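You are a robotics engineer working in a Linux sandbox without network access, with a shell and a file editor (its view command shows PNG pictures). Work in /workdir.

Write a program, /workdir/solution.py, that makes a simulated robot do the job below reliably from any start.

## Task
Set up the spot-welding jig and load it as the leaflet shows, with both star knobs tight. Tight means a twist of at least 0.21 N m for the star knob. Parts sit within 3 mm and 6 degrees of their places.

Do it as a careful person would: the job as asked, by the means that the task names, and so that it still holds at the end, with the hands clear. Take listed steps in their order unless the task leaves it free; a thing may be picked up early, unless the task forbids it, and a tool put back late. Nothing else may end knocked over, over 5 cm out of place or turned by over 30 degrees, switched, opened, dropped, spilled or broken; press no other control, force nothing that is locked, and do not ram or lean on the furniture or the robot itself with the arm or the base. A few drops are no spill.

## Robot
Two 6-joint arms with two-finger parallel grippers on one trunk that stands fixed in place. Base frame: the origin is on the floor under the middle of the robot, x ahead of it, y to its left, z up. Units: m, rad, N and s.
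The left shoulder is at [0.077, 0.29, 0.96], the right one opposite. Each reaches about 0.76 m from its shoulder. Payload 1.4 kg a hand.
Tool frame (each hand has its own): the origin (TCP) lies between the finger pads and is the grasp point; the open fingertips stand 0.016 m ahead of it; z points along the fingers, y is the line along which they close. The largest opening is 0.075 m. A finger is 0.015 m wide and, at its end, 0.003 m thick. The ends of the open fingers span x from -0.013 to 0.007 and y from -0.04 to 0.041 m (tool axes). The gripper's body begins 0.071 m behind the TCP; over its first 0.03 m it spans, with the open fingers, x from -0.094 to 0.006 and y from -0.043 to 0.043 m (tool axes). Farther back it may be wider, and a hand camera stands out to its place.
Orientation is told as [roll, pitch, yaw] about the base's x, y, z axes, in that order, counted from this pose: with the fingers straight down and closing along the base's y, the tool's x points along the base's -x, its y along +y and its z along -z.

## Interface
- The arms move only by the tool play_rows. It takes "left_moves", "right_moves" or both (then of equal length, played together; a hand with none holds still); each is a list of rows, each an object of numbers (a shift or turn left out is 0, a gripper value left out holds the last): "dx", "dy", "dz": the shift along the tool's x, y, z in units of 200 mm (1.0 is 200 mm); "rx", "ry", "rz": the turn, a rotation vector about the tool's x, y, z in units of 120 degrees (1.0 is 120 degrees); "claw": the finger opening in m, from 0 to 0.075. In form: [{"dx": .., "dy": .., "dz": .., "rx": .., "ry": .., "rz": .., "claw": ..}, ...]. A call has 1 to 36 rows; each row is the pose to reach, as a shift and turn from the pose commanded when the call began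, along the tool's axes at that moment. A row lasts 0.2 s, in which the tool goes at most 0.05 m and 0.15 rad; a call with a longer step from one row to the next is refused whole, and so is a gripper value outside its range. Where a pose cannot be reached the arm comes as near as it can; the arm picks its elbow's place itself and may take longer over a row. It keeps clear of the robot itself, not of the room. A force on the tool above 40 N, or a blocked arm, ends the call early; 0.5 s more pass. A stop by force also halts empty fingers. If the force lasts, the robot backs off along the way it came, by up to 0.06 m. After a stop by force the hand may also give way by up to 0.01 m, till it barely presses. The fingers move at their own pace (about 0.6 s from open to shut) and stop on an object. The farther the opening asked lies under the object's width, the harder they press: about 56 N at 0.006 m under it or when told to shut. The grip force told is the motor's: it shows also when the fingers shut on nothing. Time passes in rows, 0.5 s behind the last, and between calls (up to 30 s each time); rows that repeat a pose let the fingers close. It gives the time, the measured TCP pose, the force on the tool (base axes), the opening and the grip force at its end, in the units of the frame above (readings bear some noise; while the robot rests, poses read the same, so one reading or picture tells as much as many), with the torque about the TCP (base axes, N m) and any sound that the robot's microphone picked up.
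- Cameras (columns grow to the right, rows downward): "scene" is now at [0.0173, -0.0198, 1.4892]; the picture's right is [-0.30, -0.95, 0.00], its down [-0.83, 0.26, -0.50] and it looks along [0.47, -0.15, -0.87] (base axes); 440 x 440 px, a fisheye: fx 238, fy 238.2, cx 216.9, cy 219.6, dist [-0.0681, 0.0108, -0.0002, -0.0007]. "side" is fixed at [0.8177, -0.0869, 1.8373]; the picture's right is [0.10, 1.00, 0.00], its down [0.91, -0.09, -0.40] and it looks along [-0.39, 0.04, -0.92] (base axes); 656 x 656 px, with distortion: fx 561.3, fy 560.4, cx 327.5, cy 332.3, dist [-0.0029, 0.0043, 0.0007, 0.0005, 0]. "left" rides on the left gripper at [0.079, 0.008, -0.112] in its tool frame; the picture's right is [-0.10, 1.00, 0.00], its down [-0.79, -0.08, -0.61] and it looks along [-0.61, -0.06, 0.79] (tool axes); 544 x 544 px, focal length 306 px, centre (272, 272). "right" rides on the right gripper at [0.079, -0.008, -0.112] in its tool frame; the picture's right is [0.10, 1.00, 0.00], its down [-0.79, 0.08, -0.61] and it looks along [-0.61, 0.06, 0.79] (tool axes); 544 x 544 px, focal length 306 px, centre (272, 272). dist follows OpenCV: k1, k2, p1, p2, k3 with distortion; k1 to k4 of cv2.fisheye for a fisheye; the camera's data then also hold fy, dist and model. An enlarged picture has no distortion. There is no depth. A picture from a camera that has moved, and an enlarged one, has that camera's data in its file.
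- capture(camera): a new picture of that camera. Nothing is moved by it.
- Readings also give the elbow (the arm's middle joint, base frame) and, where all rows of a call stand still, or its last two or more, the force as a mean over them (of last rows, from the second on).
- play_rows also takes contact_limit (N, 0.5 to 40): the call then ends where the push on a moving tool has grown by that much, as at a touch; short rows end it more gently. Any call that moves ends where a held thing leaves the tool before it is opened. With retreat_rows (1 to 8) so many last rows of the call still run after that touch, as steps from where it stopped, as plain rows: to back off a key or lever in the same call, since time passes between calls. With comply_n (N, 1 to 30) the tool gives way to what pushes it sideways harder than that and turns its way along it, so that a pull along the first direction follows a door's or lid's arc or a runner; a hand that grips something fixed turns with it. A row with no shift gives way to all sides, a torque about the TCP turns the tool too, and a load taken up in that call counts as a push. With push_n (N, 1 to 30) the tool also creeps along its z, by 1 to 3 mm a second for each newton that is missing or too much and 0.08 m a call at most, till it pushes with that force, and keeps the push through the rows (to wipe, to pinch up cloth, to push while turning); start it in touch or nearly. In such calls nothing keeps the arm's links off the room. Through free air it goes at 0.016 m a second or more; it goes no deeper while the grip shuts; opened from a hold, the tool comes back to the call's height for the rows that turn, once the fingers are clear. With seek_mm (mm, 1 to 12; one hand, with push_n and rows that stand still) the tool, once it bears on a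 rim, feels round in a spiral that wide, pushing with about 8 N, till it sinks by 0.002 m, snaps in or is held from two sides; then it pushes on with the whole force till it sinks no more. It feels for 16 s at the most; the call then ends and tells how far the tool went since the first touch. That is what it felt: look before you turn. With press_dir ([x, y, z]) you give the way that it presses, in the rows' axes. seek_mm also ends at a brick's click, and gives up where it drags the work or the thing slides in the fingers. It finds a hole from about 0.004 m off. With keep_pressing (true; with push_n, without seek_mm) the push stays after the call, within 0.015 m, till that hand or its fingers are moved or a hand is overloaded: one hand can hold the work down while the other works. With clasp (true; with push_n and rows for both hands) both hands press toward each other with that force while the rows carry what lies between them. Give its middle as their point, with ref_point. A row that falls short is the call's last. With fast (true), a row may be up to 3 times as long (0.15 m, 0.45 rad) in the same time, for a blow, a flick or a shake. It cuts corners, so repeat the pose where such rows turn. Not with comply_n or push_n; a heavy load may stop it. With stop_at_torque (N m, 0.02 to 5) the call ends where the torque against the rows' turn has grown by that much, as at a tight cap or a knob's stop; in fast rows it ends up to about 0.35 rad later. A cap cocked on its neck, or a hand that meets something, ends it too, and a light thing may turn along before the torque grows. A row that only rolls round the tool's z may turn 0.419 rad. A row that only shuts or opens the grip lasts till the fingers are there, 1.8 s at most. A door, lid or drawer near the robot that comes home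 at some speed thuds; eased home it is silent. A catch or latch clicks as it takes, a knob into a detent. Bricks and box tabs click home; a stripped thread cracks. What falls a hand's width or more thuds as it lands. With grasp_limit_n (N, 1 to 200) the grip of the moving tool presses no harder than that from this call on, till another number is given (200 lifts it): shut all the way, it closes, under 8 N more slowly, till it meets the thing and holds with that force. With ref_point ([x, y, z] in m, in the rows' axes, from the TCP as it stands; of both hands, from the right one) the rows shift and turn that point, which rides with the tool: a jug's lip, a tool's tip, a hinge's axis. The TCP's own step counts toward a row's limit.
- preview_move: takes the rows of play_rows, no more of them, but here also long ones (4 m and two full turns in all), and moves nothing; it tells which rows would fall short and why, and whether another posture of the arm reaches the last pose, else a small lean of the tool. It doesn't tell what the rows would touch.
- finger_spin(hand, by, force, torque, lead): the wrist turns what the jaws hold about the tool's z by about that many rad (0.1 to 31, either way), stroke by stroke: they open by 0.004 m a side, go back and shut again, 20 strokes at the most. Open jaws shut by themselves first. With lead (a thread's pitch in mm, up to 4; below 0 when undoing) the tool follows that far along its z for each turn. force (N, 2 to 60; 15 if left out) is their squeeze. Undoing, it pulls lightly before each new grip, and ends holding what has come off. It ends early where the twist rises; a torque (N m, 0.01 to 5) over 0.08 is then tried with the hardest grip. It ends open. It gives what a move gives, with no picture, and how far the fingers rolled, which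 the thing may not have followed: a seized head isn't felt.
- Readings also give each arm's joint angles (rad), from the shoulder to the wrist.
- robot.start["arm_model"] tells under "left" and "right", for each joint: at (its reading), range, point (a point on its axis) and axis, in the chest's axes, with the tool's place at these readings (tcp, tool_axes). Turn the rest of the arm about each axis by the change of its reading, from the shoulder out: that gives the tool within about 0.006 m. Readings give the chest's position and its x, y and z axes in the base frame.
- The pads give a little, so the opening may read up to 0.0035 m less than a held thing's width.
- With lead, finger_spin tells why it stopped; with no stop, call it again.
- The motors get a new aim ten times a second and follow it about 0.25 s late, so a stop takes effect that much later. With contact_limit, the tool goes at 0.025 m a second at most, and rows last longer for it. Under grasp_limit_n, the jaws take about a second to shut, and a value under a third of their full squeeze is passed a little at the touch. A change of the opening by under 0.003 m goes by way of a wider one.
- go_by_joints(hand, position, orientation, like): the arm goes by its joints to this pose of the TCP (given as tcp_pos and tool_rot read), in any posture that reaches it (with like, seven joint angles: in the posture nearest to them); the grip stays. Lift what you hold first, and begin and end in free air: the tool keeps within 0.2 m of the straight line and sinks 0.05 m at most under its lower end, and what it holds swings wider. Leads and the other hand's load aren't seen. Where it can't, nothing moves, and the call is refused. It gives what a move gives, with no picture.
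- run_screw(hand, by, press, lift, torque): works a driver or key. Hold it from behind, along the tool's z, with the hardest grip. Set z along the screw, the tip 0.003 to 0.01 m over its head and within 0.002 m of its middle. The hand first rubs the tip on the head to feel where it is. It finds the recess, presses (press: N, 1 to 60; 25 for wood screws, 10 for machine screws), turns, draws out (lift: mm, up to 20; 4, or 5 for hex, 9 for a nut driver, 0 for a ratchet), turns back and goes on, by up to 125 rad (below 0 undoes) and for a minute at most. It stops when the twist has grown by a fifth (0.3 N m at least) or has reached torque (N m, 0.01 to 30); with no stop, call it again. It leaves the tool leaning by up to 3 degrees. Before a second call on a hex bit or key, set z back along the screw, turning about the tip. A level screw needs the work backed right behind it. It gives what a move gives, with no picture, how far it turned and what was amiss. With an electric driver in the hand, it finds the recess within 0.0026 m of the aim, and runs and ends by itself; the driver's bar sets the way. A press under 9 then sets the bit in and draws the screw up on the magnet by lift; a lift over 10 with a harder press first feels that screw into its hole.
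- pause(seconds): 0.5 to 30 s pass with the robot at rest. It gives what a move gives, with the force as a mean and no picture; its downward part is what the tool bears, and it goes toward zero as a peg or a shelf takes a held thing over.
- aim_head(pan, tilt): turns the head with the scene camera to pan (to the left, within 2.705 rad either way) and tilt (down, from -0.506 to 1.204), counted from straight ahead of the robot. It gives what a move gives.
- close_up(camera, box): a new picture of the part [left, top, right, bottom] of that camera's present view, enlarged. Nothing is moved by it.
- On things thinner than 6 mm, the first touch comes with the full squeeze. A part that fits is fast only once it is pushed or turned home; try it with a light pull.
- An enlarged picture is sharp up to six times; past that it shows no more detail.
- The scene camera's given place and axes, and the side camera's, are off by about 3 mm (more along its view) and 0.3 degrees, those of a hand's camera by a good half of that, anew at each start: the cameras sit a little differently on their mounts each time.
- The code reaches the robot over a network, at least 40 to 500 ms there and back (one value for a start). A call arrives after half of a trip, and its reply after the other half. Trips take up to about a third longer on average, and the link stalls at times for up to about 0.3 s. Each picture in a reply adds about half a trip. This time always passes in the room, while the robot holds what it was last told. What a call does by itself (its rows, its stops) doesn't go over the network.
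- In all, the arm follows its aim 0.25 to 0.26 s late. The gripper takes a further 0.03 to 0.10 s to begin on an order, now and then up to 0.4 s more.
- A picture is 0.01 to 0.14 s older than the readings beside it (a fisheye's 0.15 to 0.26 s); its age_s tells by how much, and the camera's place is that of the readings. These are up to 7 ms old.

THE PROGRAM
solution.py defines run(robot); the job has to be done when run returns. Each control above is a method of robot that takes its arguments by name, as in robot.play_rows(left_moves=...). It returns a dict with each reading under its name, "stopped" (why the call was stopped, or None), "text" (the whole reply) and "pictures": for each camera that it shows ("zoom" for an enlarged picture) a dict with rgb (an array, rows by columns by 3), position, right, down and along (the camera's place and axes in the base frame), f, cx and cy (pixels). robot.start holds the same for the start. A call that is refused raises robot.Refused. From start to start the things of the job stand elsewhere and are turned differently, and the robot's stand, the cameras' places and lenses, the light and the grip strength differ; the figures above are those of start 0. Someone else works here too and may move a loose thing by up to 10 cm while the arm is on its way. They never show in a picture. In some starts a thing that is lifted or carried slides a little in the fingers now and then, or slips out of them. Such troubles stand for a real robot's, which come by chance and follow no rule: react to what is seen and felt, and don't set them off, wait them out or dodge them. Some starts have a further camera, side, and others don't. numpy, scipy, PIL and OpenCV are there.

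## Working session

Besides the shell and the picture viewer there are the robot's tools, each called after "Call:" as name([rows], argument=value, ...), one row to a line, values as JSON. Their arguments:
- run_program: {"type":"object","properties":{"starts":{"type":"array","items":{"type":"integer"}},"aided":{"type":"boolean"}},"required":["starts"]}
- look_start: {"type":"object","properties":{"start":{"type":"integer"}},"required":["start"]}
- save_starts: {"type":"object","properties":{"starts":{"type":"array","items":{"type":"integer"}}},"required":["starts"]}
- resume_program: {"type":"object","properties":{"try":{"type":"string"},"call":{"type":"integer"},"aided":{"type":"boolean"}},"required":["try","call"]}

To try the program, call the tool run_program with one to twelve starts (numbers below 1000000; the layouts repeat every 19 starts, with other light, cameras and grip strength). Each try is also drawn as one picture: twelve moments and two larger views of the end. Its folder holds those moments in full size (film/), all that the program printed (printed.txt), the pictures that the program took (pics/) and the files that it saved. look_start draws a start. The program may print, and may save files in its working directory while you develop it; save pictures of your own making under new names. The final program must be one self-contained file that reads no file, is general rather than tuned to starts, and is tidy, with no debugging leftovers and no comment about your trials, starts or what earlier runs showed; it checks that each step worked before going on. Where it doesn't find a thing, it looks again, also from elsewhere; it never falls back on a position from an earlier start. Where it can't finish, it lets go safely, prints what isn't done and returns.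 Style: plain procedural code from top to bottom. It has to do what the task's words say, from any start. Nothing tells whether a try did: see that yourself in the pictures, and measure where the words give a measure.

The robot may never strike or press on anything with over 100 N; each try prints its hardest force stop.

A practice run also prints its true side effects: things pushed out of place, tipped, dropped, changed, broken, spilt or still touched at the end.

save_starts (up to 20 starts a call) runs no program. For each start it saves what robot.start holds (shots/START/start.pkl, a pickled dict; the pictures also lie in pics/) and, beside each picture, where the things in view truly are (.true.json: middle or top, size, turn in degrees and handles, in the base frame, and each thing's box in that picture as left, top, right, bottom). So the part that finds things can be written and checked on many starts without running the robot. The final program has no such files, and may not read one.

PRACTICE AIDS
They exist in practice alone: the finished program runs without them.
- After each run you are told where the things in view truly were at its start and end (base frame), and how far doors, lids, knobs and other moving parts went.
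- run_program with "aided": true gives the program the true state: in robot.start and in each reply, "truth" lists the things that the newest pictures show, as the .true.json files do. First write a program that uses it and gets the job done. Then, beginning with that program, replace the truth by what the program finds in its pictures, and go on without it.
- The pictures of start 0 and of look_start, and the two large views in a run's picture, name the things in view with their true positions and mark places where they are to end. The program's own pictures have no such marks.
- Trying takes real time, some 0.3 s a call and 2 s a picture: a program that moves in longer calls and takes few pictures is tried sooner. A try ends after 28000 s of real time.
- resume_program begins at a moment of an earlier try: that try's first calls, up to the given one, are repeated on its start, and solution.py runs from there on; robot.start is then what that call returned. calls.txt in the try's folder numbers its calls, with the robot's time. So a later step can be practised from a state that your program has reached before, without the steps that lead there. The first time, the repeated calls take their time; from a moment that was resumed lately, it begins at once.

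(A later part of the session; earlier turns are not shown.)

```bash
cd /workdir; cut -c1-230 runs/013_start13/log.txt | sed 's/  */ /g' | head -70
```

```text
 384 890 HOP knob left [0.28 0.62 0.77] yaw135 p0 s0 -> left [0.46 0.34 0.83] yaw60 p0 s0 final True cost 2.0 w 31 real 971
 386 898 look knob [ 1.9 -1.1 1.1 -0. 0. -1.1] share 0.93 n 157 slack 0.63
 388 904 settle [-1.2 1. 1.5 -0.1 -0.1 0. ] sag [-2. 1. 2. -3. 1. 2.]
 389 906 fingers 0 -> 32.5 58.9
 391 909 inhand [-2. -0.1 0.7 0. 0.8 0. ] share 0.94 n 155
 393 916 settle [-1.9 -0.3 0.7 0. -0.1 0. ] sag [-3. 6. -5. 0. 2. 2.]
 394 916 inhand [-0. -0. 0.1 -0.1 0.1 -0. ] share 0.93 n 154
 394 916 jig left [-0.2 1.8 -0.4 0. -0. 0.1] share 0.94 n 82
 396 921 settle [-0.2 0.5 0.2 -0. 0. 0.1] sag [-3. 7. -7. 0. 1. 3.]
 397 924 home True [ 0.3 -0.7 0.7 -0.3 -0.1 0. ] F [0.6, 0.4, 2.6]
 398 929 stroke True [-0.3 0.1 4.1 -0.6 -0.1 0.5] z 71.7 [([0.46, 0.336, 0.816], -174.0)] F [3.9, -0.3, 1.7] M [-0.11, 0.09, 0.07] gap 32.5
 400 937 fingers 0 -> 32.7 58.7
 401 944 stroke True [-0.4 0.1 -0.5 -0.2 0.2 0.8] z 66.6 [([0.46, 0.336, 0.815], 7.0)] F [2.6, -0.5, 0.6] M [-0.03, -0.14, 0.03] gap 32.7
 403 952 fingers 0 -> 32.8 59.3
 404 958 stroke True [-0.5 0.8 -0.6 -0.1 0. 0.1] z 65.8 [([0.46, 0.336, 0.814], -173.0)] F [3.0, -0.3, 0.1] M [0.0, 0.41, 0.07] gap 32.8
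 406 966 fingers 0 -> 32.9 59.2
 407 972 stroke True [-0.7 0.2 -0.1 0. 0.1 0.3] z 65.8 [([0.46, 0.336, 0.814], 8.0)] F [-0.3, -0.8, 0.5] M [-0.01, 0.01, 0.06] gap 32.6
 409 980 fingers 0 -> 32.8 59.3
 410 986 stroke True [-0.3 0.6 -0.4 -0.2 0.2 0.7] z 64.8 [([0.46, 0.336, 0.813], -172.0)] F [3.5, -0.5, -0.8] M [-0.01, -0.12, 0.07] gap 32.7
 412 995 fingers 0 -> 32.8 59.2
 413 1001 stroke True [-0.5 0.9 0.1 -0.2 0.2 0.7] z 64.7 [([0.46, 0.336, 0.812], 9.0)] F [-1.4, 0.3, -0.1] M [0.0, -0.42, 0.09] gap 32.7
 415 1010 fingers 0 -> 32.8 59.1
 416 1016 stroke True [-0.4 -0.1 -0.1 -0.3 0.1 0.7] z 63.9 [([0.46, 0.336, 0.812], -170.0)] F [4.8, 0.1, 0.1] M [-0.08, -0.02, 0.05] gap 32.4
 418 1024 fingers 0 -> 33.1 59.2
 419 1030 stroke True [-0.2 -0.2 0.2 -0.3 0.1 0.5] z 63.6 [([0.46, 0.336, 0.811], 10.0)] F [4.4, 0.0, -0.1] M [-0.14, 0.05, 0.08] gap 32.9
 421 1039 fingers 0 -> 32.9 59.5
 422 1045 stroke True [-0.3 0.3 0.1 0. 0.1 0.9] z 62.8 [([0.46, 0.336, 0.811], -169.0)] F [3.2, 0.1, -0.1] M [-0.04, -0.23, 0.04] gap 32.6
 424 1053 fingers 0 -> 33.0 58.8
 425 1059 stroke True [-0.3 1. 0.2 -0.2 0.2 0.8] z 62.3 [([0.46, 0.336, 0.81], 12.0)] F [3.5, 0.2, -0.1] M [0.11, -0.22, 0.07] gap 32.6
 427 1068 fingers 0 -> 32.8 59.3
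 428 1074 stroke True [-0.2 -0.2 0.5 -0.3 0.1 0.4] z 62.0 [([0.46, 0.336, 0.809], -168.0)] F [4.1, -0.2, 0.9] M [0.03, 0.37, 0.06] gap 32.8
 430 1083 fingers 0 -> 33.0 58.5
 431 1090 stroke True [-0.8 0.3 0. -0.1 0.1 0.3] z 60.9 [([0.46, 0.336, 0.809], 14.0)] F [0.1, 0.6, -0.7] M [0.07, 0.3, 0.1] gap 33.0
 433 1098 fingers 0 -> 33.2 58.8
 434 1102 STOP play_rows stopped in row 12 (left hand): the torque grew by the amount asked; the commanded pose is now the measured one
 434 1102 stroke False [ -0.1 -1.7 0.3 -4.3 1. 108.9] z 60.8 [([0.46, 0.336, 0.808], -57.0)] F [0.4, -0.5, 0.3] M [-0.09, -0.07, 0.02] gap 33.2
 436 1104 fingers 44 -> 44.1 0.0
 438 1107 look knob None share 0.39 n 162 slack 0.37
 438 1107 RESULT False
 439 1108 NOTE go_by_joints []
 444 1116 survey lack ['knob'] 
 444 1116 HOP knob left [0.49 0.7 0.77] yaw25 p34 s0 -> left [0.45 0.34 0.83] yaw15 p34 s0 final True cost 4.2 w 31 real 1309
 446 1127 look knob [ 1.5 -1.8 0.6 -0. 0. -0.3] share 0.92 n 143 slack 0.14
 448 1134 settle [ 0.2 1.4 2.3 0.2 -0. 0.1] sag [-0. 1. 3. -2. -1. 0.]
 449 1135 fingers 0 -> 32.3 59.2
 451 1138 inhand [ 1.2 -0.1 0.6 0.2 0.2 -0.1] share 0.91 n 131
 453 1146 settle [-1.8 -1.2 -1.8 0. 0.2 -0.2] sag [ 1. 1. -0. -1. -1. 1.]
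 454 1146 inhand [ 0.1 0. -0. -0. 0.2 0. ] share 0.92 n 132
 454 1146 jig left [ 0.5 0.8 -0.3 0.1 0.2 -0. ] share 0.82 n 185
 457 1153 settle [ 1.9 0.4 3.3 0. -0.3 0.2] sag [ 3. 9. 7. -2. -2. -2.]
 459 1172 NOTE play_rows ['the left tool went since the first touch: [0.0017, 0.0012, 0.0001]']
 459 1172 home False [10.4 4.3 8.5 -1.6 -6.5 -1.3] F [-6.2, -2.8, 13.4]
 461 1174 NOTE go_by_joints []
 463 1179 settle [-2.2 0.1 -2.9 -0.1 0.3 0.1] sag [ 0. 4. -2. 1. 1. -1.]
 464 1179 inhand [ 0. 0. -0. -0. 0.2 0. ] share 0.91 n 131
 464 1179 jig left [ 0.3 1.1 -0.1 0.2 0.2 0. ] share 0.81 n 186
 467 1186 settle [ 1.8 0.4 3.3 -0. -0.4 -0.2] sag [-2. 11. 7. -1. 6. 2.]
 469 1205 NOTE play_rows ['the left tool went since the first touch: [0.0014, 0.0012, 0.0002]']
 469 1205 home False [ 9.6 4. 8.3 -1. -8.8 -1.3] F [-5.1, -1.4, 12.5]
 471 1208 NOTE go_by_joints []
 473 1212 settle [-1.7 0.2 -4.4 -0.2 0.9 -0.2] sag [-2. 1. 3. -2. 2. 1.]
 474 1212 inhand [-0. -0. 0. -0. 0.2 -0. ] share 0.93 n 131
 474 1212 jig left [ 0.4 0.9 -0.2 0.1 0.2 -0. ] share 0.82 n 186
 477 1219 settle [ 0.6 0.4 3.1 0. -0.1 0.2] sag [-2. 9. 9. -1. -0. -1.]
 479 1238 NOTE play_rows ['the left tool went since the first touch: [0.0015, 0.0011, 0.0001]']
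 479 1238 home False [10.8 3.6 8.1 -1.4 -7.5 -1.7] F [-6.9, -1.6, 13.2]
 480 1239 NOTE go_by_joints []
 483 1248 settle [-1. -1.8 -2. -0.3 0.4 -0.4] sag [-1. 2. 3. -4. -2. 2.]
 484 1248 inhand [ 0.1 0.1 -0.1 -0. 0.1 0. ] share 0.93 n 132
 485 1251 settle [-1.5 -2.1 -2. -0.3 0.3 0. ] sag [-1. 1. 1. -3. -2. 2.]
```

```bash
cd /workdir
sed 's/  */ /g' runs/013_start13/log.txt | tail -n +71 | grep -E "HOP|RESULT|home|STOP|TEXT|NOTE play|stroke|survey|look knob|END" | cut -c1-175 | awk '!/stroke True/ || (++k%5==1)'
```

```text
 486 1253 home True [-0.3 -1.2 -0.6 -0.2 0. -0. ] F [-1.4, -1.8, 3.5]
 489 1258 RESULT False
 494 1265 survey lack ['knob'] 
 494 1265 HOP knob left [0.32 0.6 0.77] yaw120 p-10 s0 -> left [0.46 0.34 0.83] yaw75 p-10 s0 final True cost 1.0 w 31 real 1788
 496 1274 look knob [ 2. -2.4 1.2 0. 0. -0.1] share 0.97 n 158 slack 0.47
 509 1320 NOTE play_rows ['the left tool went since the first touch: [-0.001, 0.0002, 0.0003]']
 509 1320 home False [ 0.1 4. 10.1 0.8 -3. -0.6] F [-0.9, -3.4, 10.6]
 518 1351 NOTE play_rows ['the left tool went since the first touch: [-0.0009, 0.0001, 0.0002]']
 518 1351 home False [-2.5 5.3 10.1 0.6 -2.7 -0.7] F [-3.5, -3.4, 10.0]
 528 1385 NOTE play_rows ['the left tool went since the first touch: [-0.0009, 0.0001, 0.0003]']
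 528 1385 home False [-1. 3.3 10.5 0.5 -2.8 -0.4] F [1.0, -3.2, 11.1]
 535 1401 home True [-1.2 -0.8 0.6 -0.3 0.1 0.2] F [-0.4, -1.3, 5.6]
 538 1406 RESULT False
 543 1412 survey lack ['knob'] 
 543 1412 HOP knob left [0.31 0.37 0.77] yaw-1 p0 s0 -> left [0.46 0.34 0.83] yaw-45 p0 s0 final True cost 2.0 w 31 real 2251
 545 1422 look knob [-0.3 -0.1 1.1 -0. -0. 0.8] share 0.94 n 159 slack 0.85
 557 1463 NOTE play_rows ['the left tool went since the first touch: [-0.0009, 0.0005, 0.0003]']
 557 1463 home False [ 0.1 0. 9.9 0.1 -3.1 -0.4] F [-2.7, -3.0, 8.3]
 567 1496 NOTE play_rows ['the left tool went since the first touch: [-0.0008, 0.0005, 0.0003]']
 567 1496 home False [-0.7 0.3 10.1 0.4 -3.4 -0.4] F [-0.2, -2.7, 10.3]
 577 1530 NOTE play_rows ['the left tool went since the first touch: [0.0008, 0.0011, 0.0001]']
 577 1530 home False [ 0.7 0.4 10.1 -0.8 1. -0.4] F [-4.3, -3.1, 9.7]
 584 1544 home True [-0.7 1.1 0.4 0.3 -0. 0.1] F [-1.3, 0.9, 3.6]
 587 1549 RESULT False
 593 1558 survey lack ['knob'] 
 593 1558 HOP knob left [0.31 0.14 0.77] yaw-29 p10 s0 -> left [0.46 0.34 0.83] yaw45 p10 s0 final True cost 2.0 w 31 real 2647
 596 1569 look knob [-1. 1.6 1.2 -0. -0. -0.4] share 0.94 n 160 slack 0.86
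 608 1611 NOTE play_rows ['the left tool went since the first touch: [0.0008, 0.0009, 0.0003]']
 608 1611 home False [ 2.5 2.8 9.1 -2. 0.2 -0.5] F [-4.7, -1.5, 9.4]
 617 1642 NOTE play_rows ['the left tool went since the first touch: [0.0008, 0.0009, 0.0003]']
 617 1642 home False [ 1.4 1.2 9.1 -2.1 0.2 -0.3] F [-5.0, -1.3, 10.0]
 627 1675 NOTE play_rows ['the left tool went since the first touch: [0.0008, 0.0008, 0.0004]']
 627 1675 home False [ 1.6 2.5 9.3 -2.3 0.4 -0.1] F [-4.7, -1.8, 10.2]
 634 1691 home True [-1.8 0.8 -0.5 0.2 0.3 0.3] F [0.4, 1.5, 4.0]
 637 1696 RESULT False
 643 1706 survey lack ['knob'] 
 643 1706 HOP knob left [0.31 0.08 0.77] yaw-31 p10 s0 -> left [0.46 0.07 0.83] yaw15 p10 s0 final True cost 2.3 w 31 real 3031
 646 1718 look knob [-0.9 1.3 1.2 -0.1 -0. 0.8] share 0.91 n 162 slack 0.93
 656 1741 home True [-0.3 -0.6 -0.3 0. -0.2 0. ] F [0.5, 1.0, 3.7]
 657 1745 stroke True [ 0. 1.2 2.5 0. -0.4 0.6] z 72.3 [([0.46, 0.064, 0.816], -32.0)] F [0.3, 0.8, -0.1] M [-0.12, -0.41, 0.09] gap 32.5
 672 1819 stroke True [ 2.1 4.7 1.9 0.9 -0.9 0.6] z 68.7 [([0.46, 0.064, 0.813], 151.0)] F [-1.5, 1.9, -0.6] M [0.05, -0.1, 0.07] gap 32.8
 687 1893 stroke True [ 1.5 4.4 -1.2 1.3 -0.4 0.5] z 62.6 [([0.46, 0.064, 0.809], -29.0)] F [-6.3, 5.1, 0.6] M [-0.37, -0.72, 0.07] gap 32.8
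 693 1920 STOP play_rows stopped in row 14 (left hand): the torque grew by the amount asked; the commanded pose is now the measured one
 693 1920 stroke False [-4.6 2. 2.5 -0.2 3.4 95. ] z 64.8 [([0.46, 0.064, 0.809], 66.0)] F [1.0, -0.6, 0.3] M [-0.18, 0.26, -0.15] gap 32.4
 697 1926 look knob None share 0.52 n 166 slack 0.23
 697 1926 RESULT False
 704 1937 survey lack ['knob'] 
 704 1937 HOP knob left [0.46 0.07 0.82] yaw48 p10 s0 -> left [0.46 0.07 0.83] yaw15 p10 s0 final True cost 2.6 w 31 real 3294
 707 1950 look knob [-0.5 -0.2 1.1 0.1 0.1 -9.4] share 0.88 n 161 slack 0.23
 719 1977 home True [-0. -0.8 -8. 0.1 0.6 0.6] F [2.5, -1.7, -7.1]
 720 1978 STOP play_rows stopped in row 2 (left hand): the torque grew by the amount asked; the commanded pose is now the measured one
 720 1978 stroke False [ 0.2 1.1 -30.1 -3.6 8. 137.5] z 65.8 [([0.46, 0.064, 0.808], 43.0)] F [-1.0, 1.9, -0.1] M [-0.56, -0.3, -0.22] gap 32.6
 724 1983 look knob [ 0.1 0.3 1.4 -0. -0. -1.3] share 0.89 n 160 slack 0.21
 724 1983 RESULT True
 731 1994 survey lack ['knob'] 
 735 1994 survey lack ['knob'] 
 739 1994 survey lack ['knob'] 
 743 1994 survey lack ['knob'] 
 743 1994 END real 3436
```

```bash
cd /workdir; ls; wc -l src/*.py
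```

```text
build.py
dev
lst.py
mkres.py
mont.py
pics
runs
shots
solution.py
src
start0
v
   90 src/p1_geom.py
  148 src/p2_shapes.py
  184 src/p3_vision.py
  249 src/p4_arm.py
  237 src/p5_survey.py
  185 src/p6_plan.py
  338 src/p7_act.py
 1431 total
```

```bash
cd /workdir; cat src/p1_geom.py src/p2_shapes.py
```

```text
"""Sets up the spot-welding jig and loads it as its leaflet shows.

The head camera finds the jig and the loose parts by fitting their known edges. Each arm is
calibrated on the jig's plate. A part goes to its place in one or more hops (it is set down
and taken anew where one grasp or one arm cannot do it), guided by the hand's camera.
Lengths are in m, angles in rad; a pose is a 4 x 4 matrix in the base frame.
"""
import cv2
import numpy as np
from scipy.spatial import ConvexHull
from scipy.spatial.transform import Rotation


class Record:
    """A plain bag of named values."""

    def __init__(self, **values):
        vars(self).update(values)


X, Y, Z = np.eye(3)
MM = 0.001
DEG = np.pi / 180
RANDOM = np.random.default_rng(0)
job = Record()


# ---------------------------------------------------------------- poses

def norm(v):
    return np.linalg.norm(v, axis=-1)


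def unit(v):
    return v / (norm(v)[..., None] + 1e-12)


def rot(vector):
    return Rotation.from_rotvec(vector).as_matrix()


def rotvec(R):
    return Rotation.from_matrix(R).as_rotvec()


def frame(p=(0, 0, 0), R=np.eye(3)):
    p, R = np.asarray(p, float), np.asarray(R, float)
    T = np.zeros(np.broadcast_shapes(p.shape[:-1], R.shape[:-2]) + (4, 4))
    T[..., :3, :3], T[..., :3, 3], T[..., 3, 3] = R, p, 1
    return T


def turn(axis, angle):
    angle = np.asarray(angle, float)
    return frame(R=rot(angle.reshape(-1, 1) * axis).reshape(angle.shape + (3, 3)))


def inv(T):
    R = np.swapaxes(T[..., :3, :3], -1, -2)
    return frame(-(R @ T[..., :3, 3:])[..., 0], R)


def apply(T, points):
    return np.asarray(points) @ np.swapaxes(T[..., :3, :3], -1, -2) + (
        T[:3, 3] if T.ndim == 2 else T[..., None, :3, 3])


def nudge(d):
    d = np.asarray(d, float)
    return frame(d[..., :3], rot(d[..., 3:]))


def offset(A, B):
    """The shift and the turn, in base axes, that take pose B to pose A."""
    R = A[..., :3, :3] @ np.swapaxes(B[..., :3, :3], -1, -2)
    return np.concatenate([A[..., :3, 3] - B[..., :3, 3], rotvec(R)], -1)


def lifted(T, height):
    return frame(Z * height) @ T


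def heading(T):
    return np.arctan2(T[1, 0], T[0, 0])


def wrapped(angle, period=2 * np.pi):
    return (angle + period / 2) % period - period / 2


# ---------------------------------------------------------------- the things' shapes
# An edge is a set of rows: point, direction, dark side (0 if unknown) and the side from which
# it shows (0 if from any). Solids are convex and hide what lies behind them. Rods are upright
# cylinders, whose outline depends on the view. All of these are given in mm.

def line(a, b, step=3, facing=(0, 0, 0)):
    a, b = np.array(a, float), np.array(b, float)
    n = max(2, int(norm(b - a) / step))
    points = a + (b - a) * (np.arange(n)[:, None] + 0.5) / n
    return np.c_[points, np.tile(np.r_[unit(b - a), 0, facing], (n, 1))]


def circle(x, y, z, r, n=24, dark=0, facing=(0, 0), lobes=0.0):
    a = (np.arange(n) + 0.5) * 2 * np.pi / n
    out, along = np.c_[np.cos(a), np.sin(a), 0 * a], np.c_[-np.sin(a), np.cos(a), 0 * a]
    radius = (r + lobes * np.cos(6 * a))[:, None]
    along = unit(along * radius - out * 6 * lobes * np.sin(6 * a)[:, None])
    side = np.cross(along, Z) * facing[0] + Z * facing[1]
    return np.c_[(x, y, z) + out * radius, along, np.full(n, dark), side]


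def rectangle(x0, x1, y0, y1, z, corner=0, step=3):
    return np.vstack([line((x0 + corner, y, z), (x1 - corner, y, z), step) for y in (y0, y1)]
                     + [line((x, y0 + corner, z), (x, y1 - corner, z), step) for x in (x0, x1)])


def box(x0, x1, y0, y1, z0, z1):
    return np.array([(x, y, z) for x in (x0, x1) for y in (y0, y1) for z in (z0, z1)], float)


def drum(x, y, rings, n=16):
    a = np.arange(n) * 2 * np.pi / n
    return np.vstack([np.c_[x + r * np.cos(a), y + r * np.sin(a), np.full(n, z)] for r, z in rings])


def patch(xs, ys, zs):
    return np.stack(np.meshgrid(xs, ys, zs), -1).reshape(-1, 3).astype(float)


def planes(points):
    return np.unique(ConvexHull(points).equations.round(5), axis=0)


def shape(edges, solids, rods=(), skin=(), **facts):
    edges = np.vstack(edges)
    edges[:, :3] *= MM
    return Record(edges=edges, hulls=[s * MM for s in solids], solids=[planes(s * MM) for s in solids],
                  corners=np.vstack(solids) * MM, rods=rods, skin=np.reshape(skin, (-1, 3)) * MM, **facts)


def post_shape(pin):
    edges = [circle(0, 0, 42, 11.45, 40), circle(0, 0, 41, 12.4, 40, facing=(1, 1)),
             circle(0, 0, 14.6, 12.4, 40), circle(0, 0, 1.3, 8)]
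    solids = [drum(0, 0, [(12.4, 14.4), (12.4, 41), (11.45, 42)], 24), drum(0, 0, [(8, 0), (8, 14.4)])]
    rods = [(0, 0, 12.4, 15, 40), (0, 0, 8, 1, 14)]
    if pin:
        edges.append(circle(0, 0, 42, 4, 12))
        solids.append(drum(0, 0, [(4, 42), (4, 48), (1.3, 56)], 12))
        rods.append((0, 0, 4, 42, 48))
    skin = drum(0, 0, [(4, 0), (8, 6), (12.5, 21), (12.5, 28), (12.5, 35), (8, 42)], 12)
    return shape(edges, solids, rods, skin, width=25 * MM, middle=26 * MM, turns=0)


def knob_shape():
    edges = [circle(0, 0, 18, 15.6, 60, lobes=1.3), circle(0, 0, 17.1, 16.3, 60, facing=(1, 1), lobes=1.3),
             circle(0, 0, 7, 16.3, 60, facing=(1, 0), lobes=1.3), circle(0, 0, 18, 4.1, 20, dark=1)]
    solids = [drum(0, 0, [(15.8, 7.3), (15.8, 16.5)], 12), drum(0, 0, [(9, 0), (9, 7.3)], 12)]
    return shape(edges, solids, (), drum(0, 0, [(7, 18), (12, 18)], 12),
                 width=32 * MM, middle=10 * MM, turns=6)


def strap_shape():
    edges = [rectangle(-41, 41, -13, 13, z, corner=4) for z in (0.3, 11.7)]
    for x in (3, 29):
        edges += [circle(x, 0, 12, 5.4, dark=1), circle(x, 0, 11.15, 4.55, dark=1, facing=(-1, 1))]
    skin = np.vstack([patch(np.linspace(-36, 36, 9), (-9, 9), 12), patch((-33, -23, -13, 16), 0, 12)])
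    return shape(edges, [box(-41, 41, -13, 13, 0, 11.2)], (), skin, width=26 * MM, middle=6 * MM, turns=1)


def channel_shape():
    edges, solids = [], [box(-62, 62, -17.4, 17.4, 0, 1)]
    for s in (-1, 1):
        edges += [circle(50 * s, 0, 1, 4.8), line((62 * s, -17, 0.8), (62 * s, 17, 0.8)),
                  line((-62, 17.3 * s, 21.6), (62, 17.3 * s, 21.6), 4),
                  line((-62, 17.4 * s, 0), (62, 17.4 * s, 0), 4, facing=Y * s),
                  line((-62, 16.3 * s, 1.2), (62, 16.3 * s, 1.2), 8, facing=-Y * s)]
        edges += [line((x, 17.2 * s, 0), (x, 17.2 * s, 21.6)) for x in (-62, 62)]
        solids.append(box(-62, 62, 16.4 * s, 17.4 * s, 0, 21.6))
    skin = np.vstack([patch(np.linspace(-40, 40, 7), (-10, 0, 10), 1.2), patch((-57, 57), (-11, 11), 1.2),
                      patch(np.linspace(-54, 54, 7), (-16.3, 16.3), 14)])
    return shape(edges, solids, (), skin, width=35 * MM, middle=7 * MM, turns=2)


def panel_shape():
    edges = [circle(x, y, 1, 4.8) for x in (-50, 50) for y in (-50, 50)]
    for s in (-1, 1):
        edges += [line((-64, y * s, z), (64, y * s, z), 5) for y, z in ((115.9, 0.8), (12.8, 19.3), (13.1, 1.2))]
        edges.append(line((64 * s, -13, 19.3), (64 * s, 13, 19.3)))
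        for x in (-64, 64):
            edges += [line((x, 13 * s, 0.8), (x, 116 * s, 0.8), 5), line((x, 12.9 * s, 1), (x, 12.9 * s, 19))]
    solids = [box(-64, 64, -116, 116, 0, 1), box(-64, 64, -12.9, 12.9, 0, 19.3)]
    skin = np.vstack([patch((-57, -30, 0, 30, 57), (-108, -80, -35, 35, 80, 108), 1.2), patch((-50, 0, 50), 0, 19.3)])
    return shape(edges, solids, (), skin, width=26 * MM, middle=3 * MM, turns=2)


def holder_shape():
    edges = [rectangle(-105, 105, -50, 50, z, corner=8, step=6) for z in (0, 18)]
    skin = patch(np.linspace(-98, 98, 5), (-44, 0, 44), 18)
    return shape(edges, [box(-105, 105, -50, 50, 0, 18)], (), skin, middle=9 * MM, turns=2)


def plate_shape():
    edges = [rectangle(-81.8, 81.8, -177.8, 177.8, 0, corner=8, step=6)]
    edges += [circle(x, y, 0, 4.95, 12, dark=1) for x in (-64, 64) for y in (-160, 160)]
    for x, y, _ in patch((-50, 0, 50), (-100, -50, 0, 50, 100), 0):
        edges += [circle(x, y, 0, 9.08, 20, dark=1), circle(x, y, -1, 8.12, 20, dark=1, facing=(-1, 1))]
    solids, rods = [box(-82, 82, -178, 178, -18, -1)], []
    for s in (-1, 1):
        y0, y1 = sorted((150 * s, 174 * s))
        edges += [rectangle(-13.4, 13.4, y0, y1, z, corner=1) for z in (0, 29.2)]
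        edges += [line((x, y, 0), (x, y, 29.2)) for x in (-13.4, 13.4) for y in (y0, y1)]
        edges += [circle(0, 136 * s, 51.6, 3.1, 12), circle(0, 162 * s, 40.8, 2.1, 8)]
        solids += [box(-13.4, 13.4, y0, y1, 0, 29.2), drum(0, 136 * s, [(3.9, 0), (3.9, 50.8), (3.1, 51.6)], 12),
                   drum(0, 162 * s, [(4, 29), (4, 38.8), (2.1, 40.8)], 12)]
        rods += [(0, 136 * s, 3.9, 0, 50), (0, 162 * s, 4.05, 29.2, 38)]
    return shape(edges, solids, rods)


def finger_points(gap, side):
    """Corners of one finger in the tool's frame, in mm."""
    points = np.array([(-3, 0, 16.5), (6, 0, 16.5), (-3, 3, 16.5), (6, 3, 16.5), (8, 0, 0), (8, 6, 0),
                       (-65, 0, -70), (9, 0, -70), (-65, 28, -70), (9, 28, -70)], float)
    return (points + Y * gap / MM / 2) * (1, side, 1)


def gripper_solids(gap):
    hulls = [box(-100, 8, -90, 90, -200, -69), finger_points(gap, 1), finger_points(gap, -1)]
    return [planes(points * MM) for points in hulls]


PLATE = plate_shape()
PLATE_THICKNESS = 18 * MM
SHAPES = {"gold": post_shape(True), "copper": post_shape(False), "black": post_shape(False),
          "panel": panel_shape(), "channel": channel_shape(), "strap": strap_shape(),
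          "knob": knob_shape(), "holder": holder_shape()}
POSTS = ("gold", "copper", "black")
```

```bash
cd /workdir; cat src/p3_vision.py
```

```text
# ---------------------------------------------------------------- fitting shapes to pictures

def camera_pose(picture):
    axes = np.array([picture["right"], picture["down"], picture["along"]]).T
    return frame(picture["position"], rot(rotvec(axes)))


def make_view(picture, pose, hidden=()):
    """A picture with its camera's pose and the solids that block its view."""
    image = np.sqrt(picture["rgb"].astype(np.float32) + 8) * 16
    return Record(T=pose, f=picture["f"], centre=np.array([picture["cx"], picture["cy"]]) - 0.5,
                  rgb=picture["rgb"], image=image, soft=cv2.GaussianBlur(image, (0, 0), 0.8),
                  size=np.array(image.shape[1::-1]), hidden=list(hidden), maps={})


def project(view, points):
    q = apply(inv(view.T), points)
    return view.f * q[..., :2] / np.maximum(q[..., 2:], 1e-3) + view.centre


def on_level(view, pixels, z):
    """Where the rays through these pixels meet the level z."""
    rays = np.c_[(pixels - view.centre) / view.f, np.ones(len(pixels))] @ view.T[:3, :3].T
    return view.T[:3, 3] + rays * ((z - view.T[2, 3]) / np.minimum(rays[:, 2], -0.05))[:, None]


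def placed(solids, T):
    return [faces @ inv(T) for faces in solids]


def blocked(points, eye, solids, margin):
    hidden = np.zeros(len(points), bool)
    for faces in solids:
        a = points @ faces[:, :3].T + faces[:, 3] - margin
        b = faces[:, :3] @ eye + faces[:, 3] - margin
        near = np.flatnonzero(~(a[:, b > 0] > 0).any(1))
        a = a[near]
        t = a / np.where(np.abs(a - b) < 1e-12, 1e-12, a - b)
        hidden[near] |= np.where(a > 0, t, 0).max(1) < np.where(b > 0, t, 1).min(1)
    return hidden


def in_sight(sh, T, view, points, hidden):
    """Which of these points of the shape the view shows."""
    world = apply(T, points)
    pixels = project(view, world)
    seen = ((pixels > 3) & (pixels < view.size - 4)).all(1)
    seen[seen] = ~blocked(points[seen], apply(inv(T), view.T[:3, 3]), sh.solids, -0.3 * MM)
    seen[seen] = ~blocked(world[seen], view.T[:3, 3], hidden, -0.3 * MM)
    seen[seen] = ~blocked(world[seen], view.T[:3, 3], view.hidden, 0.5 * MM)
    return seen


def outline(sh, T, view, hidden=()):
    """The edge points of the shape that the view shows, in the shape's own frame."""
    eye = apply(inv(T), view.T[:3, 3])
    edges = [sh.edges]
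    for x, y, r, z0, z1 in sh.rods:
        d = eye[:2] / MM - (x, y)
        for side in (-1, 1) if norm(d) > 1.2 * r else ():
            a = np.arctan2(d[1], d[0]) + side * np.arccos(r / norm(d))
            p = (x + r * np.cos(a), y + r * np.sin(a))
            edges.append(line((*p, z0), (*p, z1), 2) * np.r_[[MM] * 3, [1] * 7])
    edges = np.vstack(edges)
    edges = edges[((eye - edges[:, :3]) * edges[:, 7:]).sum(1) >= 0]
    return edges[in_sight(sh, T, view, edges[:, :3], hidden)]


def doubt(across, height, tilt, yaw):
    """Standard errors of a pose, from mm and degrees."""
    return np.array([across * MM, across * MM, height * MM, tilt * DEG, tilt * DEG, yaw * DEG])


def edge_maps(view, shrink):
    """How near each pixel of the shrunk picture is to an edge, for eight directions."""
    if shrink not in view.maps:
        size = np.rint(view.size / shrink).astype(int).tolist()
        image = cv2.GaussianBlur(cv2.resize(view.image, size, interpolation=cv2.INTER_AREA), (0, 0), 0.7)
        gx, gy = cv2.Sobel(image, cv2.CV_32F, 1, 0) / 8, cv2.Sobel(image, cv2.CV_32F, 0, 1) / 8
        xx, xy, yy = (cv2.transform(g, np.full((1, 3), 1 / 3)) for g in (gx * gx, gx * gy, gy * gy))
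        angles = np.arange(8) * np.pi / 8
        maps = np.array([np.sqrt(np.abs(xx * c * c + xy * (2 * c * s) + yy * s * s))
                         for c, s in zip(np.cos(angles).tolist(), np.sin(angles).tolist())])
        maps = np.maximum(maps - np.roll(maps, 4, 0), 0)
        maps = [cv2.GaussianBlur(m / (m + 4), (0, 0), 0.8) for m in maps]
        view.maps[shrink] = np.pad([m - 0.6 * cv2.blur(m, (15, 15)) for m in maps], ((0, 0), (1, 1), (1, 1)))
    return view.maps[shrink]


def match(edges, poses, view, shrink, most=200):
    """For each pose, how well the edges lie on edges of the picture."""
    if len(edges) < 8:
        return np.zeros(len(poses))
    edges = edges[np.linspace(0, len(edges) - 1, min(most, len(edges))).astype(int)].astype(np.float32)
    maps = edge_maps(view, shrink)
    A = (inv(view.T) @ poses).astype(np.float32)
    q, d = ((A[:, :3, :3].reshape(-1, 3) @ e.T).reshape(len(A), 3, -1) for e in (edges[:, :3], edges[:, 3:6]))
    q += A[:, :3, 3:]
    u, v = q[:, 0] / q[:, 2], q[:, 1] / q[:, 2]
    way = np.rint(np.arctan2(d[:, 0] - u * d[:, 2], v * d[:, 2] - d[:, 1]) * (8 / np.pi)).astype(int) % 8
    col, row = (((w * view.f + (c + 0.5)) * ((n - 2) / size) + 1).clip(0, n - 1).astype(int)
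                for w, c, n, size in zip((u, v), view.centre.tolist(), maps.shape[:0:-1], view.size.tolist()))
    return maps[way, row, col].mean(1)


def tint(sh, poses, view, colour, hidden):
    """For each pose, how much of the shape's face has its colour; the first pose tells what shows."""
    skin = sh.skin[in_sight(sh, poses[0], view, sh.skin, hidden)]
    col, row = np.rint(project(view, apply(poses, skin))).clip(0, view.size - 1).astype(int).transpose(2, 0, 1)
    return colour[row, col].sum(1) / (len(skin) + 0.1)


def search(sh, T, view, pivot, sigma, shrinks, hidden=(), tries=1500, colour=None):
    """The best matching pose near T, found coarse to fine; sigma is its doubt about the pivot."""
    sigma = np.maximum(sigma, 1e-7)
    best, spread, found = np.zeros((1, 6)), 1.0, T
    for shrink in shrinks:
        steps = np.vstack([best, best[RANDOM.integers(len(best), size=tries)]
                           + RANDOM.normal(size=(tries, 6)) * sigma * spread])
        poses = pivot @ nudge(steps) @ (inv(pivot) @ T)
        score = match(outline(sh, found, view, hidden), poses, view, shrink)
        if colour is not None:
            score = score + 0.4 * tint(sh, poses, view, colour, hidden)
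        order = np.argsort(0.001 * ((steps / sigma) ** 2).sum(1) - score)[:15]
        best, found, spread = steps[order], poses[order[0]], spread * 0.4
    return found, score[order[0]]


def edge_candidates(view, pixels, normals, dark, reach):
    """Offsets along the normals at which the picture has edges, and their weights."""
    steps = np.arange(-reach - 2, reach + 2.01, 0.5)
    across = np.c_[normals[:, 1], -normals[:, 0]]
    profile = 0
    for aside in (-1.5, 0, 1.5):
        q = ((pixels + aside * across)[:, None] + steps[:, None] * normals[:, None]).astype(np.float32)
        profile = profile + cv2.remap(view.soft, q[..., 0], q[..., 1], cv2.INTER_CUBIC,
                                      borderMode=cv2.BORDER_REPLICATE) / 3
    slope = (profile[:, 3:] - profile[:, :-3]) / 1.5
    g = np.sqrt((slope ** 2).mean(2)) * np.where(slope.mean(2) * dark[:, None] < 0, 0.4, 1)
    left, mid, right = g[:, :-2], g[:, 1:-1], g[:, 2:]
    peak = (mid >= left) & (mid > right)
    where = steps[1:-4] + 0.75 + peak * 0.25 * (right - left) / np.maximum(2 * mid - left - right, 1e-6)
    return where, peak * mid ** 2 / (mid ** 2 + 4) * mid / (g.max(1, keepdims=True) + 1e-6)


def refine(items, T, views, pivot, sigma, start=None, hidden=(), reaches=(5, 3, 2)):
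    """Fits a rigid group of (shape, place in the group) to the views' edges; T is the prior pose."""
    sigma = np.maximum(sigma, 1e-7)
    fit = Record(T=T if start is None else start, share=0.0, count=0, info=np.zeros((6, 6)))
    for reach in reaches:
        rows = []
        for i, (sh, place) in enumerate(items):
            pose = fit.T @ place
            others = [s for j, (o, p) in enumerate(items) if j != i for s in placed(o.solids, fit.T @ p)]
            for view in views:
                edges = outline(sh, pose, view, others + list(hidden))
                if len(edges) == 0:
                    continue
                points = apply(pose, edges[:, :3])
                pixels = project(view, points)
                along = unit(project(view, points + 1e-4 * edges[:, 3:6] @ pose[:3, :3].T) - pixels)
                normals = np.c_[-along[:, 1], along[:, 0]]
                q = apply(inv(view.T), points)
                a = np.c_[normals, -(normals * q[:, :2]).sum(1) / q[:, 2]] * view.f / q[:, 2:]
                a = a @ view.T[:3, :3].T @ pivot[:3, :3]
                rows.append((np.c_[a, np.cross(apply(inv(pivot), points), a)],
                             *edge_candidates(view, pixels, normals, edges[:, 6], reach)))
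        if not rows:
            break
        J, where, weight = (np.vstack(column) for column in zip(*rows))
        so_far = offset(inv(pivot) @ fit.T @ inv(T) @ pivot, np.eye(4))
        step = np.zeros(6)
        for width in np.geomspace(0.6 * reach, max(0.7, 0.25 * reach), 5):
            w = weight * np.exp(-0.5 * ((where - (J @ step)[:, None]) / width) ** 2)
            trust = w.sum(1) / (w.sum(1) + 0.15)
            target = (w * where).sum(1) / (w.sum(1) + 1e-9)
            weighted = J.T * trust / (2 * max(width, 0.8)) ** 2
            fit.info = weighted @ J
            step = np.linalg.solve(fit.info + np.diag(sigma ** -2.0), weighted @ target - so_far / sigma ** 2)
        fit.T = pivot @ nudge(step) @ inv(pivot) @ fit.T
        fit.share, fit.count = float((trust > 0.45).mean()), len(J)
    return fit
```

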